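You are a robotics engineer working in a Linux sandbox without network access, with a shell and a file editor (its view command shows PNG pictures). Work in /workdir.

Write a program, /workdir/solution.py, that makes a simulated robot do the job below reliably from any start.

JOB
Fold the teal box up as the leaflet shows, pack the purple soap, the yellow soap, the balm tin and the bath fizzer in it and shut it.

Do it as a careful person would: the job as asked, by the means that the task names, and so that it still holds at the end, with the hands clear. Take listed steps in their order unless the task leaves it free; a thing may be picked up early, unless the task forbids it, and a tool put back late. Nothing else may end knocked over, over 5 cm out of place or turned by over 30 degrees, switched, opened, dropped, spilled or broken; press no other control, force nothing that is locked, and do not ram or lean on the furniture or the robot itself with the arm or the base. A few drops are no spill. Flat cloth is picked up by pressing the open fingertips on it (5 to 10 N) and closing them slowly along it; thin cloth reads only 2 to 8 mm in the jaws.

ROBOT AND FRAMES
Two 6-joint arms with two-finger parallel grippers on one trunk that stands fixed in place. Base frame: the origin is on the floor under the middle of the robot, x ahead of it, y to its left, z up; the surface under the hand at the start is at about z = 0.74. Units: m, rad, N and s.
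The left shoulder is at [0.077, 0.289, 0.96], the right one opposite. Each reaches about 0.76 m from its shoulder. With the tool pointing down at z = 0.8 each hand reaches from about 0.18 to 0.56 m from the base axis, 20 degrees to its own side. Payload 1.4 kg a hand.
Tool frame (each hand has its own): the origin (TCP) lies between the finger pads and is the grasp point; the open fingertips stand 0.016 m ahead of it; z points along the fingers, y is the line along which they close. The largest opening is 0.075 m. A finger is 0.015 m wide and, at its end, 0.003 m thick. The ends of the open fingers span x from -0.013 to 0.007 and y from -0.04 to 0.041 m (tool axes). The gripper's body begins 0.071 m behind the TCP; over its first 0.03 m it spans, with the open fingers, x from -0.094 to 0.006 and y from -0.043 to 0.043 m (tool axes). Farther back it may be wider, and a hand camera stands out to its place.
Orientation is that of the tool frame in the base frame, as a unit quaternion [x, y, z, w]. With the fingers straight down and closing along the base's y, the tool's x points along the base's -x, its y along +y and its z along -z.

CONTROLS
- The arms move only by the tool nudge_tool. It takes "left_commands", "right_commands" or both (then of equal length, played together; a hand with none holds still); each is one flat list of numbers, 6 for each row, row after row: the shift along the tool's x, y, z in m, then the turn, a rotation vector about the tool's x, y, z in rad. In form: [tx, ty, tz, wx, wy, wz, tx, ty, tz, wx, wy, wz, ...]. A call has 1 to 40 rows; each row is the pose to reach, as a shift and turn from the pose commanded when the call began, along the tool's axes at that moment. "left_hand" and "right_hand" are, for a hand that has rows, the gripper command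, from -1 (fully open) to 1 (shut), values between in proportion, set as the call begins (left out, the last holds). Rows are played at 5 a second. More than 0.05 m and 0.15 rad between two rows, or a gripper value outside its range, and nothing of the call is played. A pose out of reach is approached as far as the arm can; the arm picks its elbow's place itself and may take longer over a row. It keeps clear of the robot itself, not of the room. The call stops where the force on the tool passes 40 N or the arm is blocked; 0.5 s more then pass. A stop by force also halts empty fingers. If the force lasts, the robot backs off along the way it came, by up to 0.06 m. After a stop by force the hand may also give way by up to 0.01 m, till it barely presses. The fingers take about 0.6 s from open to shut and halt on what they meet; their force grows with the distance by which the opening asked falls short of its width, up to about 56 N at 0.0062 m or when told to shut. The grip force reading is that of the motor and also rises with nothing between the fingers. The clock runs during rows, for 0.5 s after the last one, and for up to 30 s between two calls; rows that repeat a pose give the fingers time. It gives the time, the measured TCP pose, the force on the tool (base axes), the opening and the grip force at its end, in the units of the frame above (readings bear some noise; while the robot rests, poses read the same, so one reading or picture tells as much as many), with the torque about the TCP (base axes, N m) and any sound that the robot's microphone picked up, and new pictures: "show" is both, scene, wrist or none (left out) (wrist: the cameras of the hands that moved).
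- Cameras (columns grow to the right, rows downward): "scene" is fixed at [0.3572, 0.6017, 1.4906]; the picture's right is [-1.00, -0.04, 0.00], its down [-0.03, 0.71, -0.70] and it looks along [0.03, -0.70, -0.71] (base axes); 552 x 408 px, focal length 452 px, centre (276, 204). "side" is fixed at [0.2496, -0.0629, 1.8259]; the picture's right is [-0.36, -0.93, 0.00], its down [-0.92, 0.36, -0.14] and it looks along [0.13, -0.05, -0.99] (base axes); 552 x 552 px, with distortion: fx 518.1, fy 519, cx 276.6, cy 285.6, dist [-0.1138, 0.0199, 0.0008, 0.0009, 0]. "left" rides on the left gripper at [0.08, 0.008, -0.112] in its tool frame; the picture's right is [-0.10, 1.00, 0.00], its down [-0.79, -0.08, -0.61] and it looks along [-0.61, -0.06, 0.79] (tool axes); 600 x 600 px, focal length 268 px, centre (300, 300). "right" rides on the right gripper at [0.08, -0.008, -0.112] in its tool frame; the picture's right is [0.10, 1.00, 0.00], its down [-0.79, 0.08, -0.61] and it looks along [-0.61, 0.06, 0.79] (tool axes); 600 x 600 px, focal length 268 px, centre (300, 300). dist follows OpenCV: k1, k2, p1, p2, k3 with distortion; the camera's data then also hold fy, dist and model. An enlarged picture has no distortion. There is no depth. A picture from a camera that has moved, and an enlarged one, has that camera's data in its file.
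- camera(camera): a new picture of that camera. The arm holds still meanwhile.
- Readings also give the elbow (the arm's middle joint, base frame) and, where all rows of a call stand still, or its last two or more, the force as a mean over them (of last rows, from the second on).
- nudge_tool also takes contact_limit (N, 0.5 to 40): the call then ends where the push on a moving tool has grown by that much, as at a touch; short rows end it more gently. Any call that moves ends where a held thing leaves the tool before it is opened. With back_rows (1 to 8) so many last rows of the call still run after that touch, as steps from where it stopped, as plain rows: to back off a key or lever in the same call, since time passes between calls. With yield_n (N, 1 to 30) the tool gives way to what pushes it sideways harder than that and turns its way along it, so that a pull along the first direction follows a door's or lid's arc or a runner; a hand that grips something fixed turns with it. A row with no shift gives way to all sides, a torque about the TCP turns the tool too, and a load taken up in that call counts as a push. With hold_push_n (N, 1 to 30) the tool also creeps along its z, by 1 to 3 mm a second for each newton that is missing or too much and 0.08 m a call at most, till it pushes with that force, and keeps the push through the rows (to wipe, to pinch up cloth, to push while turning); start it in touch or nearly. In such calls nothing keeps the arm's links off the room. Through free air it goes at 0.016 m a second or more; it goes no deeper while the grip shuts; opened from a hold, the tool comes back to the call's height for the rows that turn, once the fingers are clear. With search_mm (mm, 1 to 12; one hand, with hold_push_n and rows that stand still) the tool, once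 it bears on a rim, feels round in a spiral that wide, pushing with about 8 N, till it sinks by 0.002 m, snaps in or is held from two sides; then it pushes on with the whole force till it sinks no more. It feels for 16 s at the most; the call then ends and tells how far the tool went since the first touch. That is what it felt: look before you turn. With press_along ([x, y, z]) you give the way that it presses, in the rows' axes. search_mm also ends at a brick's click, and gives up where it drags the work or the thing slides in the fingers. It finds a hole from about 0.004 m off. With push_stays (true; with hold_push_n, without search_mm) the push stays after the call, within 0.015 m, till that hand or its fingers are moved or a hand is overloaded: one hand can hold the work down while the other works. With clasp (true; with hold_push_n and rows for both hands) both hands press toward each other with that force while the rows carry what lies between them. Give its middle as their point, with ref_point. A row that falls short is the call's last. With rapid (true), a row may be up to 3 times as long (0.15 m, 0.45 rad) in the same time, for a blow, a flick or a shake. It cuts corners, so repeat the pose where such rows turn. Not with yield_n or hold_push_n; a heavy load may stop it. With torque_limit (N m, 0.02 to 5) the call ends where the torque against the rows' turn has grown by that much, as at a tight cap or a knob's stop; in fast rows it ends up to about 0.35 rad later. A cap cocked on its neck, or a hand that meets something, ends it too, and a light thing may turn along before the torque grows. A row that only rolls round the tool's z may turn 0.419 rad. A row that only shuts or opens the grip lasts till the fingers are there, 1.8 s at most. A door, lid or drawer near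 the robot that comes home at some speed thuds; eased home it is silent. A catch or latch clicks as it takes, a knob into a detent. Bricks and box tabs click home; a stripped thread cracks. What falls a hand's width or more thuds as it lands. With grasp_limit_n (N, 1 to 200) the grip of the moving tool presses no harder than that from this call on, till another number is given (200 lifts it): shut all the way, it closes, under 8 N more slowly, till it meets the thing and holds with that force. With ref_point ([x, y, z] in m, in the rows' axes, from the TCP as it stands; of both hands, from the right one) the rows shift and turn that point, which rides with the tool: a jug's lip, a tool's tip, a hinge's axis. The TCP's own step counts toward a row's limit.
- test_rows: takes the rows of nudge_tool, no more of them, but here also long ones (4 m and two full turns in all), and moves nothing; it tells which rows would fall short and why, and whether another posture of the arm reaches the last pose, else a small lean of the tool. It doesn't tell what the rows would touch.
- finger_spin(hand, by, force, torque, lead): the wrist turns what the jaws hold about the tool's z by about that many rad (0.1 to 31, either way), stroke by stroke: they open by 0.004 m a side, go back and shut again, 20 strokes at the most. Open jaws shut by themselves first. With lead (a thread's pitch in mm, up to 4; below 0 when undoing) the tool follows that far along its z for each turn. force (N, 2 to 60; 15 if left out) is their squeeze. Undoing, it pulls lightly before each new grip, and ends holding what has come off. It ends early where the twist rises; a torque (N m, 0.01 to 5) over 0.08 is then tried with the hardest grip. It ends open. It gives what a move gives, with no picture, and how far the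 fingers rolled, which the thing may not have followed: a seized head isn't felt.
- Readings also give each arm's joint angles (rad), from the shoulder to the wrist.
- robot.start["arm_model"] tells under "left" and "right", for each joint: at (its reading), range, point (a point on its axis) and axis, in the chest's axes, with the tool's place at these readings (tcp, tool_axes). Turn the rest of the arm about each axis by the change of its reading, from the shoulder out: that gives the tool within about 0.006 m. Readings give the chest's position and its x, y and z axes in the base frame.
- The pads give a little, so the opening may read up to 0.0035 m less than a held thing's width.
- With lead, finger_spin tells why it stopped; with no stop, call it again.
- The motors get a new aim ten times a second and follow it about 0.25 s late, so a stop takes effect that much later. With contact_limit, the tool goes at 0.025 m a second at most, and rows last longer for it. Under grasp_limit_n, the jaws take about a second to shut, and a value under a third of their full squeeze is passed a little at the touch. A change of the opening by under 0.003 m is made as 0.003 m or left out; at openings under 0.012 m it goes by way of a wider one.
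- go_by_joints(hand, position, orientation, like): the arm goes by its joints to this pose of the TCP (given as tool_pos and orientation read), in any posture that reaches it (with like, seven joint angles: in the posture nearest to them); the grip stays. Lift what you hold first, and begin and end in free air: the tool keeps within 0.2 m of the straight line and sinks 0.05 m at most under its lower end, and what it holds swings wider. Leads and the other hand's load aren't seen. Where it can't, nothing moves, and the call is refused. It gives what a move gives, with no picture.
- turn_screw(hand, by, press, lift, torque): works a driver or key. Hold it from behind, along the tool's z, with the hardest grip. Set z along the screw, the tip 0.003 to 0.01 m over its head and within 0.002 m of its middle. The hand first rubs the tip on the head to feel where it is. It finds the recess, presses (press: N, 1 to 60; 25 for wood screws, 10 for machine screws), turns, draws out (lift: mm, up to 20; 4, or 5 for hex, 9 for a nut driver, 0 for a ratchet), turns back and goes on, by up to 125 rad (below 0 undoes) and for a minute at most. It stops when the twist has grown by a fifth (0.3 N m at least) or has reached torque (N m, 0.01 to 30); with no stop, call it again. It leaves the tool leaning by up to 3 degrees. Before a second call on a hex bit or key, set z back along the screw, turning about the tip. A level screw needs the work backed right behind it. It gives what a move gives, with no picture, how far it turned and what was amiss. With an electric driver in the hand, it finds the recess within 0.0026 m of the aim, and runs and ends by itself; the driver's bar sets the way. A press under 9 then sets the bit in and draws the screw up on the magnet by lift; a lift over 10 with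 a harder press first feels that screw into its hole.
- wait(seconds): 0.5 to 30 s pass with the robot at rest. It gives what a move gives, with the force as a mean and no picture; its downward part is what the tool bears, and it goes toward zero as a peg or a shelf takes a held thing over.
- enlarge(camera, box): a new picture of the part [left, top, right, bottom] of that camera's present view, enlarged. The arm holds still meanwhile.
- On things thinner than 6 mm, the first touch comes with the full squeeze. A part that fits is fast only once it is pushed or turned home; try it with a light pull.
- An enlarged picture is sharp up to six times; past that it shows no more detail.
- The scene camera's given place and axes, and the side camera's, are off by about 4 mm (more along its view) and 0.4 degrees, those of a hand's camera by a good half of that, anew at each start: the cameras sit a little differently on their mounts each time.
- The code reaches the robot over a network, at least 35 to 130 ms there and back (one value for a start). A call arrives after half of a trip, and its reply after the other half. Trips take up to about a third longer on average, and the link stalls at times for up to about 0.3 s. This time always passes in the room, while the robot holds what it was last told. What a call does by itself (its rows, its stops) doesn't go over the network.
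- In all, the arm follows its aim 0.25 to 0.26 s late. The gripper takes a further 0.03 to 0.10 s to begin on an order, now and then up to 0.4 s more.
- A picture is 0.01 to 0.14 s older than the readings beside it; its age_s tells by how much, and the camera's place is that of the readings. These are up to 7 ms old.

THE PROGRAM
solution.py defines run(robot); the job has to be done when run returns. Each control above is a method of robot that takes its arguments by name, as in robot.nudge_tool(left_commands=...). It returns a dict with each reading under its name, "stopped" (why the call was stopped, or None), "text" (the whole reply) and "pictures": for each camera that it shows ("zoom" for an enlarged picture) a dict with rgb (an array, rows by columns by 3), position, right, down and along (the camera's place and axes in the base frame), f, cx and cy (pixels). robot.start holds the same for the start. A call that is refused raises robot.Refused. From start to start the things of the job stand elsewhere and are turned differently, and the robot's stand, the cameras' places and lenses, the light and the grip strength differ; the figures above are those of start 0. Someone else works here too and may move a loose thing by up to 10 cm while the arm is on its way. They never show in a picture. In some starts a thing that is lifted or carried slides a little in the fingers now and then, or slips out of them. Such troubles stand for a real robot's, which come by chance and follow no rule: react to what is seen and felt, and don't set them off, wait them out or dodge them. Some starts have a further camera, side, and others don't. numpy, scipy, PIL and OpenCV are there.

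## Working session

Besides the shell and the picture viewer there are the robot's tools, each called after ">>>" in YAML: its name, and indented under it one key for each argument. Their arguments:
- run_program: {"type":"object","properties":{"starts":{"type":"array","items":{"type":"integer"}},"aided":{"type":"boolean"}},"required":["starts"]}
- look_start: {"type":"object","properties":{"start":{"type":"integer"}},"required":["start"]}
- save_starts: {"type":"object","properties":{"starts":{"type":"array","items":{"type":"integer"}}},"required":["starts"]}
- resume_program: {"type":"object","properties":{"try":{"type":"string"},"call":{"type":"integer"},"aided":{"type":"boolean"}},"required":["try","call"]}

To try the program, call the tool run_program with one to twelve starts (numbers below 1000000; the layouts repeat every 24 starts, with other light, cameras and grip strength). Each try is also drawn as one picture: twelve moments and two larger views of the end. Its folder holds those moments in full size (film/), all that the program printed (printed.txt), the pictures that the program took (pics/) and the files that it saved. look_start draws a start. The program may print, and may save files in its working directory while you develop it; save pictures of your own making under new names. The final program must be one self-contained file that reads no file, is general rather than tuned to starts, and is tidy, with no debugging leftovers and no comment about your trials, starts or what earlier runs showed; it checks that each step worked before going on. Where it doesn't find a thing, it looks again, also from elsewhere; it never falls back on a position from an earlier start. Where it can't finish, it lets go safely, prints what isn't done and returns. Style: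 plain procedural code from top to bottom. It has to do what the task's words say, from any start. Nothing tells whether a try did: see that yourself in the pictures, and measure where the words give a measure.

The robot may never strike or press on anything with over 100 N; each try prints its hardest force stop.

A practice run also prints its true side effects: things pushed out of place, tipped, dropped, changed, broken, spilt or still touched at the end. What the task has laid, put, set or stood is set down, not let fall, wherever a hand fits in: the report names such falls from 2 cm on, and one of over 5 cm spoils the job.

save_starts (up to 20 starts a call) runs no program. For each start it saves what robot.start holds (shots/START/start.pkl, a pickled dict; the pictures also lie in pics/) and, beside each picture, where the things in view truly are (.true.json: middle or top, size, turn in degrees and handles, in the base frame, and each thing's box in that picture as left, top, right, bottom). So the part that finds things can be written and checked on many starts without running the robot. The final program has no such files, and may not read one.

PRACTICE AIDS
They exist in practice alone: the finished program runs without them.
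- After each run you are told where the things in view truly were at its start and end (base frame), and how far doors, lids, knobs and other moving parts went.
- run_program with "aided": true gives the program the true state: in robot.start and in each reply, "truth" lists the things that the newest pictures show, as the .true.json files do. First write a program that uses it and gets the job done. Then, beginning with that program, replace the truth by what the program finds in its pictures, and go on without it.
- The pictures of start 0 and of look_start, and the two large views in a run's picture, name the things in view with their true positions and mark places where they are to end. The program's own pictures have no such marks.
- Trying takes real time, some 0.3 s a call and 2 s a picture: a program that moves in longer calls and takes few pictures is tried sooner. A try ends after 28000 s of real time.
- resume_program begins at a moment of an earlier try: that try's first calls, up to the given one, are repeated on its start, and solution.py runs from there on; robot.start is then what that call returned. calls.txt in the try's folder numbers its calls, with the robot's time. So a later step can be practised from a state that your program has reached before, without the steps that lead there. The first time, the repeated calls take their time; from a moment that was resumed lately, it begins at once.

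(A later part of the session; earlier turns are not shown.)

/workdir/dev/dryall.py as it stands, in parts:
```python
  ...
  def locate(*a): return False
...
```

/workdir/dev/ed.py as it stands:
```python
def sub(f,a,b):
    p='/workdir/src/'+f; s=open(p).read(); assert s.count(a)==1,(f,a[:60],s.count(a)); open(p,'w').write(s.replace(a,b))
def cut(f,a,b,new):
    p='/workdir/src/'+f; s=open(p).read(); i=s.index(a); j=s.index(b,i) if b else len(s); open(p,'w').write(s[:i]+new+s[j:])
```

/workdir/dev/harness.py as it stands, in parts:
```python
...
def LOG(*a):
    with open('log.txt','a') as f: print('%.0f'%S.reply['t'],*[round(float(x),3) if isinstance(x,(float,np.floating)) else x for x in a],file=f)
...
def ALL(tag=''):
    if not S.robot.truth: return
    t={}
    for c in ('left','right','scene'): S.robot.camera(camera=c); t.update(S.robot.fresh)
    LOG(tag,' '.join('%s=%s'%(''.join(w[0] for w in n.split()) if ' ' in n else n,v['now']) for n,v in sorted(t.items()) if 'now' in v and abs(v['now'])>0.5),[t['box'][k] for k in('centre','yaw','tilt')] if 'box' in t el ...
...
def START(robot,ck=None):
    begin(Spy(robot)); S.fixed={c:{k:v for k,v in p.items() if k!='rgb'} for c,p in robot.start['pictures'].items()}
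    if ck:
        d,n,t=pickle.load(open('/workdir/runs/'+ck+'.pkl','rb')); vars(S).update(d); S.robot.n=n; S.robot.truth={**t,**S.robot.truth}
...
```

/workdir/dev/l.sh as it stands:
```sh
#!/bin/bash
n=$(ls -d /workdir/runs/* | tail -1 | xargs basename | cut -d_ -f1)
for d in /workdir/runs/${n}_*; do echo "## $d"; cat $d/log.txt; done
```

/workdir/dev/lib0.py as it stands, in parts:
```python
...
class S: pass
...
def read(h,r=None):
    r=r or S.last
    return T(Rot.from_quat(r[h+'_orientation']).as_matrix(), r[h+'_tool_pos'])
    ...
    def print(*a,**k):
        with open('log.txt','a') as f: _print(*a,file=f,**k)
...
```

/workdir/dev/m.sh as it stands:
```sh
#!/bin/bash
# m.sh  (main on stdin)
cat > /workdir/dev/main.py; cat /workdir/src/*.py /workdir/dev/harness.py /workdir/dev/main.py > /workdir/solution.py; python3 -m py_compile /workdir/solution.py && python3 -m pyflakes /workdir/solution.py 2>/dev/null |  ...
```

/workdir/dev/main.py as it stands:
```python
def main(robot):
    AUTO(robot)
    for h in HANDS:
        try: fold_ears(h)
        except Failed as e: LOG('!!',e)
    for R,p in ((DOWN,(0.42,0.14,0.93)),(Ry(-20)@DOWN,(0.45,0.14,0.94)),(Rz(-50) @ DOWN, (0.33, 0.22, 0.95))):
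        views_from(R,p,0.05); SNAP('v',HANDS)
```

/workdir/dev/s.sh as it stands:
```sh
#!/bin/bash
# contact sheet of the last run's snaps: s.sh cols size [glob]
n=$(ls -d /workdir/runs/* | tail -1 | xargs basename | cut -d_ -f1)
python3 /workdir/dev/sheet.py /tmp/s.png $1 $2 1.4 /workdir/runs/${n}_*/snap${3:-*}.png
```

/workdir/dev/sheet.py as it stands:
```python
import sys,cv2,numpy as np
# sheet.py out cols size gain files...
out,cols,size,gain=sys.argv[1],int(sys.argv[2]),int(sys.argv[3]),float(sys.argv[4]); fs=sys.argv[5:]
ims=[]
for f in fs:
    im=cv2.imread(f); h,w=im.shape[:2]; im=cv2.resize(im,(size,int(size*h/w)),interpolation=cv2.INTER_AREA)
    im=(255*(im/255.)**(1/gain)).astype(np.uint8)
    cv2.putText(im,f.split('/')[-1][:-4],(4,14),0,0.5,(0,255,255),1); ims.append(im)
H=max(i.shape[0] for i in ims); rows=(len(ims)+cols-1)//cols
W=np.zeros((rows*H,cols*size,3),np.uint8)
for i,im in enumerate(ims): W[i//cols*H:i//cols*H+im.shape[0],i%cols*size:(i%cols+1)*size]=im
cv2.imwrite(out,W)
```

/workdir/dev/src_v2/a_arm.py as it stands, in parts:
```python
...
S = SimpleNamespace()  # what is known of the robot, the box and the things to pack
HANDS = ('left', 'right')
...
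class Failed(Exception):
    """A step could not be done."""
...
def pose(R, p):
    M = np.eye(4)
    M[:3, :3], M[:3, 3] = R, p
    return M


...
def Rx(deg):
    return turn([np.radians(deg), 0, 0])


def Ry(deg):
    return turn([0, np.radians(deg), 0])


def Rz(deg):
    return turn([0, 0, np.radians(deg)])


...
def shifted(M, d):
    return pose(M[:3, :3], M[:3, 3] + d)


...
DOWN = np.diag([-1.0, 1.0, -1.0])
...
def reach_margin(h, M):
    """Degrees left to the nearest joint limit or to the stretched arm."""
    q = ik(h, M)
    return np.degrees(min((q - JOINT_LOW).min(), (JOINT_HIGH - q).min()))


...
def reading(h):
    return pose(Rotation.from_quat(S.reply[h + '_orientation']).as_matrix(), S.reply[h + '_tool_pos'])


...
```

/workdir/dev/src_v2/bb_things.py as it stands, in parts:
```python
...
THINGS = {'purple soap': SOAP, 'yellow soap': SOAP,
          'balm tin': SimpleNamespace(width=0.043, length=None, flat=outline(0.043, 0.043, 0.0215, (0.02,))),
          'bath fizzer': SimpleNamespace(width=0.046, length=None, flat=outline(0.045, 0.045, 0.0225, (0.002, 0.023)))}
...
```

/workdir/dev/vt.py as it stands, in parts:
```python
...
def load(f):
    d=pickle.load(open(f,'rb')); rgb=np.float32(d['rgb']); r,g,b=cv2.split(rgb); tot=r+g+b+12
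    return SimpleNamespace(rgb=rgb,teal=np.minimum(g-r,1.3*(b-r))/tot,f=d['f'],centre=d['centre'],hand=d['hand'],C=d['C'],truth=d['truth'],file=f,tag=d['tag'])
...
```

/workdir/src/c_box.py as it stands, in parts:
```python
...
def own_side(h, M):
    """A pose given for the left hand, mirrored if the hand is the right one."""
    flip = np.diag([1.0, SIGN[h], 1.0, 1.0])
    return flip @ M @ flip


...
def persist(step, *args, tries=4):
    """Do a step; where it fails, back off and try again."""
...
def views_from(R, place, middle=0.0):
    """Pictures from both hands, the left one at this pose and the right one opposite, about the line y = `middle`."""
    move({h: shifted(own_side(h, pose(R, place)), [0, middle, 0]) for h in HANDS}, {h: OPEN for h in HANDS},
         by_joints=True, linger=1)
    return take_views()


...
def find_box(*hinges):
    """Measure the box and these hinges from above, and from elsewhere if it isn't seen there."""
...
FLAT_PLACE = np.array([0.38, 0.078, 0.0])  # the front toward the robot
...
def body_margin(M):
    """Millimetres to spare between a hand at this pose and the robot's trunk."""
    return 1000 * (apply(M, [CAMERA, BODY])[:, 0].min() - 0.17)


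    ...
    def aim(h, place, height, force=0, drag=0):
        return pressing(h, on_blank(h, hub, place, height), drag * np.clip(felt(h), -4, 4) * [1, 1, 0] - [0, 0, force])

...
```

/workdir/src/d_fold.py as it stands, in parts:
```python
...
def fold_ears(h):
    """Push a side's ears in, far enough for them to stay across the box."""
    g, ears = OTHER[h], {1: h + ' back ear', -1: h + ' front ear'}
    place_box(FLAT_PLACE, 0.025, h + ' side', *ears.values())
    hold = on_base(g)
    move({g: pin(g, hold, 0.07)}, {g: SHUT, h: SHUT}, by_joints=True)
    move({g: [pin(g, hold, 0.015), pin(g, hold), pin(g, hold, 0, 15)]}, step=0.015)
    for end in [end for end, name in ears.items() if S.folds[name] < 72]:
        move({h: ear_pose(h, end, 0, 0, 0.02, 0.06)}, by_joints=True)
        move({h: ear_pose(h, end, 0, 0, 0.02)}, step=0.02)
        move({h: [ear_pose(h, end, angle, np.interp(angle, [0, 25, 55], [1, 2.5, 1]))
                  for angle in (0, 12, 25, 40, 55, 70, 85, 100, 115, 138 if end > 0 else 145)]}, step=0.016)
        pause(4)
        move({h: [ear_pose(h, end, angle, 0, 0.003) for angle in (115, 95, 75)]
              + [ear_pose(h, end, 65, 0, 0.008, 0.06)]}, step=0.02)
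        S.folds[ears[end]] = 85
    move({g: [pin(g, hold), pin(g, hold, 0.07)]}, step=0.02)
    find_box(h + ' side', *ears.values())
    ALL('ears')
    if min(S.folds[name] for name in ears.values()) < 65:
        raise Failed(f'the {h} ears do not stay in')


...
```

>>> resume_program:
  try: "141_start74"
  call: 224
  aided: true

```text
start 74: the program ran to its end; ended at 393 s after 59 calls; force stops 0; side effects: none; picture: runs/143_start74/film.png
truly, at the start (base frame, m): teal box middle [0.337, 0.037, 0.741], turned -92.0 degrees; purple soap middle [0.291, 0.367, 0.751], turned -171.0 degrees; teal box inside top [0.339, 0.037, 0.743], turned -92.0 degrees; yellow soap middle [0.244, -0.247, 0.751], turned -47.0 degrees; balm tin middle [0.493, 0.247, 0.75], turned -131.0 degrees; bath fizzer middle [0.365, -0.213, 0.752], turned -140.0 degrees; teal box right front ear middle [0.234, -0.073, 0.741], turned to -0.0 degrees (shut 90.0, open 0.0); teal box right side middle [0.334, -0.076, 0.741], turned to 0.0 degrees (shut 90.0, open 0.0); teal box left side middle [0.34, 0.15, 0.741], turned to 0.0 degrees (shut 90.0, open 0.0); teal box left front ear middle [0.24, 0.153, 0.741], turned to -0.0 degrees (shut 90.0, open 0.0); teal box front wall middle [0.239, 0.04, 0.741], turned to -0.0 degrees (shut 90.0, open 0.0); teal box wall top middle [0.214, 0.041, 0.741], turned to -0.0 degrees (shut 90.0, open 0.0); teal box inner wall middle [0.19, 0.041, 0.741], turned to 0.0 degrees (shut 90.0, open 0.0); teal box left back ear middle [0.438, 0.147, 0.741], turned to 0.0 degrees (shut 90.0, open 0.0); teal box right back ear middle [0.431, -0.078, 0.741], turned to 0.0 degrees (shut 90.0, open 0.0); teal box back wall middle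 [0.435, 0.034, 0.741], turned to -0.0 degrees (shut 90.0, open 0.0)
truly, at the end (base frame, m): teal box middle [0.395, 0.085, 0.742], turned -87.0 degrees; purple soap middle [0.329, 0.449, 0.751], turned -148.0 degrees; teal box inside top [0.397, 0.085, 0.743], turned -87.0 degrees; yellow soap middle [0.352, -0.353, 0.751], turned 2.0 degrees; balm tin middle [0.421, 0.45, 0.75], turned -96.0 degrees; bath fizzer middle [0.352, -0.454, 0.752], turned 180.0 degrees; teal box left side middle [0.39, 0.181, 0.763], turned to 75.8 degrees (shut 90.0, open 0.0); teal box left front ear middle [0.315, 0.151, 0.769], turned to 81.9 degrees (shut 90.0, open 0.0); teal box right side middle [0.401, -0.013, 0.762], turned to 73.5 degrees (shut 90.0, open 0.0); teal box right front ear middle [0.325, 0.009, 0.77], turned to 87.4 degrees (shut 90.0, open 0.0); teal box left back ear middle [0.467, 0.162, 0.768], turned to 84.4 degrees (shut 90.0, open 0.0); teal box front wall middle [0.297, 0.079, 0.742], turned to 0.1 degrees (shut 90.0, open 0.0); teal box right back ear middle [0.474, 0.015, 0.769], turned to 85.8 degrees (shut 90.0, open 0.0); teal box wall top middle [0.272, 0.078, 0.742], turned to 0.0 degrees (shut 90.0, open 0.0); teal box inner wall middle [0.248, 0.077, 0.742], turned to 0.0 degrees (shut 90.0, open 0.0); teal box back wall middle [0.494, 0.09, 0.742], turned to -0.0 degrees (shut 90.0, open 0.0)
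truly, parts that move: teal box right front ear turns from 90 (shut) to 0 (open) degrees: -0 at the start, -1.3 to 151.2 on the way, 87.4 at the end; teal box right side turns from 90 (shut) to 0 (open) degrees: 0 at the start, 0 to 79.8 on the way, 73.5 at the end; teal box left side turns from 90 (shut) to 0 (open) degrees: 0 at the start, 0 to 81.1 on the way, 75.8 at the end; teal box left front ear turns from 90 (shut) to 0 (open) degrees: -0 at the start, -0.8 to 142.1 on the way, 81.9 at the end; teal box front wall turns from 90 (shut) to 0 (open) degrees: -0 at the start, -0 to 0.1 on the way, 0.1 at the end; teal box wall top turns from 90 (shut) to 0 (open) degrees: -0 at the start, -0 to -0 on the way, 0 at the end; teal box inner wall turns from 90 (shut) to 0 (open) degrees: 0 at the start, 0 to 0 on the way, 0 at the end; teal box left back ear turns from 90 (shut) to 0 (open) degrees: 0 at the start, -0.9 to 146.3 on the way, 84.4 at the end
```

```bash
cd /workdir; dev/l.sh | cut -c1-220; dev/s.sh 4 400
```

```text
## /workdir/runs/143_start74
281 ## from [(np.float64(0.0006082762530298024), '141_start74/ck_fold_side'), (np.float64(0.023187496630727524), '141_start36/ck_fold_side'), (np.float64(0.028803472012936225), '141_start76/ck_fold_side')]
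283 found [0.3924 0.0733 0.025 ] {'left side': 83, 'left back ear': 1, 'left front ear': -1}
333 found [0.3925 0.0744 0.0219] {'left side': 77, 'left back ear': 85, 'left front ear': 77}
333 ears lbe=84.4 lfe=81.9 ls=75.8 rbe=-1.3 rfe=-1.3 rs=79.8 [[0.395, 0.085, 0.742], -87.0, 0]
335 found [0.3925 0.0742 0.0222] {'right side': 81, 'right back ear': 0, 'right front ear': -1}
384 found [0.393  0.0746 0.0246] {'right side': 75, 'right back ear': 85, 'right front ear': 86}
384 ears lbe=84.4 lfe=81.9 ls=75.8 rbe=85.8 rfe=87.4 rs=73.5 [[0.395, 0.085, 0.742], -87.0, 0]
```

View /tmp/s.png

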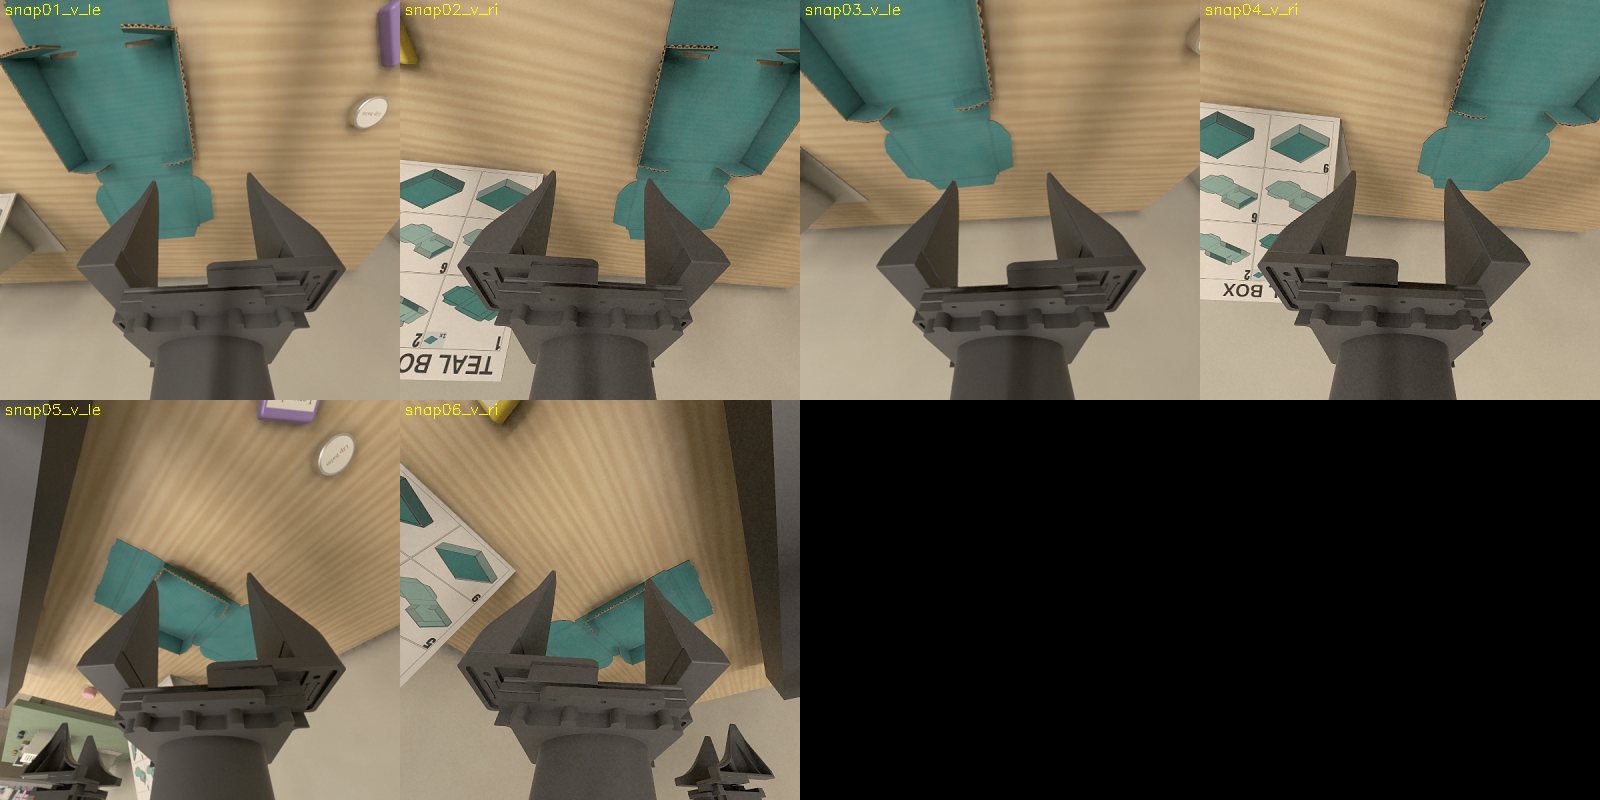

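```bash
cd /workdir; python3 - <<'E'
exec(open('/workdir/dev/ed.py').read())
sub('d_fold.py','''    find_box(h + ' side', *ears.values())
    ALL('ears')
''','''    if not locate(views_from(DOWN, (0.42, 0.15, 0.94), 0.06), [h + ' side', *ears.values()]):  # no ear is hidden from here
        raise Failed('the ears were lost from sight')
    LOG('seen', {k: round(S.folds[k]) for k in ears.values()})
    ALL('ears')
''')
E
for d in runs/140* runs/141*; do echo -n "${d:5} "; sed -n '/checkpoint crease_front/,/checkpoint crease_top/p' $d/log.txt | grep "gripped\|lowered" | cut -d' ' -f2- | sed 's/gripped 0.00. fw=[^ ]* wt=[^ ]* iw=[^ ]*/G/; s/lowered/L/' | tr '\n' ' '; echo; done; python3 - <<'E'
import pickle,glob,numpy as np
np.set_printoptions(precision=1,suppress=True,linewidth=200)
for f in sorted(glob.glob('/workdir/runs/141*/ck_cleared.pkl')):
  for h in ('left','right'):
    for g in (f,f.replace('cleared','placed')):
        d,n,t=pickle.load(open(g,'rb'))
        c=d['calibration'][h]; print(f[23:25],h[0],' '.join('%4.1f'%x for x in np.r_[np.degrees(c[:6]),c[6:12]*1000]),end=' | ')
    print()
E
```

```text
140_start36 
140_start37 G [0.0252 0.0356] L fw=-0.0 wt=98.5 iw=6.2 [0.0401 0.0042] 
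140_start38 G [0.0248 0.034 ] L fw=1.1 wt=99.2 iw=4.1 [0.0413 0.0029] 
140_start39 G [0.0243 0.0354] L fw=-0.0 wt=98.3 iw=6.4 [0.0408 0.0031] 
140_start40 G [0.0255 0.033 ] L fw=0.8 wt=99.9 iw=4.0 [0.0415 0.0023] 
140_start41 G [0.0248 0.035 ] L fw=-0.0 wt=98.6 iw=6.0 [0.0405 0.0028] 
140_start42 G [0.0228 0.0272] L fw=80.4 wt=17.9 iw=1.0 [0.0088 0.036 ] G [0.0224 0.0331] L fw=18.4 wt=75.8 iw=10.3 [0.0399 0.0126] 
140_start43 G [0.0235 0.0343] L fw=-0.0 wt=99.2 iw=5.1 [0.0401 0.0024] 
140_start44 G [0.0249 0.0336] L fw=-0.0 wt=99.3 iw=5.7 [0.0408 0.0011] 
140_start45 G [0.025  0.0358] L fw=-0.0 wt=97.1 iw=7.4 [0.0399 0.0042] 
140_start46 G [0.0239 0.0342] L fw=7.4 wt=93.1 iw=3.6 [0.041  0.0054] 
140_start47 
141_start36 G [0.0262 0.0335] L fw=-0.0 wt=92.8 iw=11.4 [0.0403 0.003 ] 
141_start47 G [0.026  0.0352] L fw=-0.0 wt=97.6 iw=6.9 [ 0.0414 -0.0002] 
141_start71 G [0.0258 0.0331] L fw=16.1 wt=83.7 iw=4.5 [0.0404 0.0084] 
141_start72 G [0.0249 0.0339] L fw=-0.0 wt=98.4 iw=5.9 [0.0408 0.0005] 
141_start73 G [0.0251 0.0344] L fw=-0.0 wt=91.0 iw=12.8 [0.0403 0.0014] 
141_start74 G [0.0246 0.0341] L fw=9.1 wt=91.0 iw=4.5 [0.0424 0.0059] 
141_start75 G [0.0247 0.0342] L fw=-0.0 wt=95.3 iw=8.8 [0.0395 0.0017] 
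141_start76 G [0.0253 0.0353] L fw=2.9 wt=21.3 iw=80.0 [0.0444 0.0024] 
141_start77 G [0.025 0.032] L fw=7.9 wt=91.9 iw=4.9 [0.0425 0.005 ] 
141_start78 G [0.0243 0.0334] L fw=-0.0 wt=93.6 iw=10.5 [0.0391 0.0019] 
141_start79 G [0.025  0.0354] L fw=-0.0 wt=73.0 iw=30.8 [0.0419 0.0032] 
141_start80 G [0.0259 0.0329] L fw=-0.0 wt=94.6 iw=9.1 [0.0403 0.002 ] 
36 l  0.5  0.2 -0.3  0.2  0.3 -2.9 -1.5  0.2  0.3 -0.0 -0.3  2.0 | 36 l  0.5 -0.5 -1.4  1.7  0.2 -2.9 -1.3  0.0 -9.0 -0.7 -0.4  1.4 | 
36 r -0.7 -0.3  0.6  1.3  0.1  1.5  2.1  0.4 -2.6  0.4 -1.8 -3.5 | 36 r -0.7  0.4  0.0  1.5  0.2  1.4  1.6  0.3 -1.7  1.1 -1.6 -3.7 | 
47 l  2.0 -0.6  0.5 -1.4  0.3 -1.9 -4.8  2.4 -1.9  3.7 -1.3 -1.8 | 47 l  2.3 -0.6 -1.1 -0.0  0.1 -1.6 -4.8  3.9 -7.8  3.8 -1.3 -2.0 | 
47 r -1.4  0.9  0.6  5.6 -0.1  0.9  5.7 -0.9  3.3  0.7  1.1  2.9 | 47 r -1.4  0.5 -1.8  8.6  0.0  0.9  5.1 -2.9 -9.2  0.3  1.5  1.9 | 
71 l  2.4 -0.7 -0.1 -1.0  0.3 -1.7 -5.4  4.0 -4.2 -1.6  1.5 -1.3 | 71 l  2.3 -0.5 -0.9 -0.3  0.1 -1.7 -4.8  4.1 -6.4 -1.3  1.5 -1.6 | 
71 r -1.4  0.6  0.1  6.5 -0.3  0.7  5.9 -2.3 -1.4  0.0 -1.0 -0.9 | 71 r -1.4  0.6 -1.8  8.5 -0.0  0.7  5.4 -2.6 -9.0  0.3 -1.2 -2.2 | 
72 l -0.2 -0.4  0.1  0.9  0.5 -0.9 -0.1 -0.0 -3.3  0.4 -0.8  2.5 | 72 l  0.0 -0.5 -1.5  2.3  0.3 -0.7 -0.4  1.7 -9.3  0.0 -1.1  3.0 | 
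72 r -0.3  0.2 -0.2  0.6 -1.0  2.2  0.1 -0.2 -1.2 -2.0  1.3 -0.4 | 72 r -0.4  0.2 -1.5  2.1 -1.0  2.1  0.6 -1.8 -7.3 -2.3  2.0 -0.6 | 
73 l  0.7 -0.5  0.6 -1.2  0.8 -2.3 -2.1 -2.4 -0.8 -1.9  2.1  2.4 | 73 l  1.0 -0.5 -0.5 -0.4  0.5 -2.2 -3.0 -1.5 -4.6 -2.2  2.5  2.9 | 
73 r -1.5  0.5  0.5  1.4 -1.4 -5.0  3.0  2.7  1.8 -1.9 -0.1 -0.5 | 73 r -1.6  0.1 -0.4  3.0 -1.4 -4.9  3.3  1.9 -6.9 -1.8 -0.1 -1.5 | 
74 l  0.8 -0.5  0.5 -1.3 -2.3  1.3 -3.0  2.7 -1.5  0.5  0.1 -0.2 | 74 l  0.9 -0.5 -1.4  0.4 -2.4  1.4 -3.6  3.1 -8.9  0.4  0.3 -0.3 | 
74 r -1.7 -0.4  0.5  4.2 -0.3 -0.6  3.6 -1.7 -6.0 -2.9 -0.8 -2.1 | 74 r -1.7  0.2  0.1  4.3 -0.1 -0.6  3.8 -2.0 -2.1 -1.9 -1.4 -2.0 | 
75 l -0.4 -0.1  0.2  1.7  0.4 -1.4  1.4 -2.1 -2.0 -4.0  2.7  2.9 | 75 l -0.5 -0.3 -0.5  2.4  0.5 -1.4  1.8 -0.9 -5.3 -3.9  2.8  2.9 | 
75 r  0.4 -0.7  1.0 -1.2  0.5 -2.0 -1.3  1.6  0.3 -1.7 -0.0  1.8 | 75 r  0.7 -0.4 -1.0  0.6  0.5 -1.8 -1.5  0.5 -7.6 -1.9 -0.2  0.9 | 
76 l -0.8  0.3 -0.1  2.5  2.0  0.5  2.4  0.1  0.1  3.1  1.0 -1.2 | 76 l -0.6  0.0 -1.1  3.7  1.7  0.7  2.2  1.0 -7.6  2.6  1.6 -1.6 | 
76 r  0.8 -0.4  0.5 -2.3 -1.2  0.8 -2.6 -1.1  0.4 -1.1 -1.4 -1.3 | 76 r  0.8 -0.2 -1.3 -0.5 -1.3  0.7 -2.1 -2.1 -8.3 -0.8 -1.4 -2.9 | 
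77 l -1.0 -0.1  0.4  1.1  0.5  0.3  2.9 -2.8 -0.9 -1.0 -1.0 -2.8 | 77 l -0.6 -0.3 -0.4  1.9  0.4  0.5  2.4 -1.7 -4.5 -0.4 -0.0 -2.2 | 
77 r  1.3  0.1 -0.5 -1.3  2.1 -4.2 -2.9  2.3 -1.5 -1.0  1.0 -0.5 | 77 r  1.2  0.0 -1.6 -0.0  2.1 -4.2 -2.3  1.2 -7.2 -1.4  1.7 -0.7 | 
78 l -2.2  0.2  0.0  3.2  0.7  1.6  5.5 -4.6 -3.0  2.7  1.1 -2.4 | 78 l -2.0  0.1 -1.7  4.9  0.5  1.7  5.0 -2.5 -10.2  2.3  0.7 -1.7 | 
78 r  1.5 -0.4 -0.5 -3.5 -0.0 -6.0 -5.5  3.0 -3.4 -2.5 -1.6  1.3 | 78 r  1.6 -0.1 -1.9 -2.3 -0.1 -5.9 -5.0  1.2 -9.4 -2.5 -1.4  0.7 | 
79 l -0.2 -0.5  0.3 -0.7 -1.7 -1.3 -1.1  2.8 -2.2 -0.5  0.8  2.5 | 79 l -0.1 -0.4 -1.3  0.8 -1.9 -1.3 -1.6  4.3 -8.5 -0.8  1.0  2.8 | 
79 r -1.1  0.0  0.1  1.6 -1.6  4.7  1.5 -2.6 -1.3 -1.9  2.1 -0.5 | 79 r -1.0  0.3 -1.2  2.9 -1.5  4.8  1.4 -3.7 -8.1 -1.7  1.9 -1.8 | 
80 l -1.1 -0.3 -1.1  3.7  0.0  3.1  3.2  0.9 -8.8  1.3  0.1 -1.8 | 80 l -1.4 -0.4 -1.0  3.7 -0.1  2.9  3.8  0.4 -9.0  1.4  0.5 -2.4 | 
80 r  1.2  0.2 -1.0 -1.3  0.8 -2.7 -3.3 -1.7 -2.7 -2.8 -1.0  1.4 | 80 r  1.4  0.4 -2.1 -0.3  0.9 -2.6 -3.8 -1.3 -7.5 -2.8 -1.5  1.6 | 
```

```bash
cd /workdir; df -h . | tail -1; nproc; dev/m.sh <<'EOF'
_mv = make_view
def make_view(h, picture):
    v = _mv(h, picture)
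    if getattr(S,'tag',None):
        S.tv = getattr(S,'tv',0)+1
        pickle.dump(dict(tag=S.tag, hand=h, picture=picture, reading=reading(h), way=S.way[h], aim=S.aim[h], truth=S.robot.truth), open('tv%03d.pkl'%S.tv,'wb'))
    return v
def extra(middle):
    rng=np.random.default_rng(int(1000*abs(middle)))
    n=0
    while n<14:
        R=Ry(-rng.uniform(0,20))@Rx(-rng.uniform(-10,45))@Rz(rng.choice([0,0,-90,rng.uniform(-110,20)]))@DOWN; p=(rng.uniform(0.3,0.42),rng.uniform(0.14,0.18),rng.uniform(0.8,0.93))
        if min(reach_margin(h,shifted(own_side(h,pose(R,p)),[0,middle,0])) for h in HANDS)>12 and body_margin(pose(R,p))>10:
            views_from(R,p,middle); n+=1
def main(robot):
    START(robot)
    S.tag='a'; persist(find_blank, 0); S.tag=None
    for name in sorted(THINGS, key=lambda n: -abs(S.things.get(n, [0, 1])[1])):
        persist(park, name, tries=8)
    persist(place_box, FLAT_PLACE, 0.02)
    S.tag='b'; persist(find_blank, 0.06); extra(0.06); S.tag=None
    persist(place_box, FLAT_PLACE*[1,-0.5,1], 0.02)
    S.tag='c'; persist(find_blank, 0); extra(0); S.tag=None
EOF
```

```text
/dev/vda        252G   13G   69G  16% /
2
```

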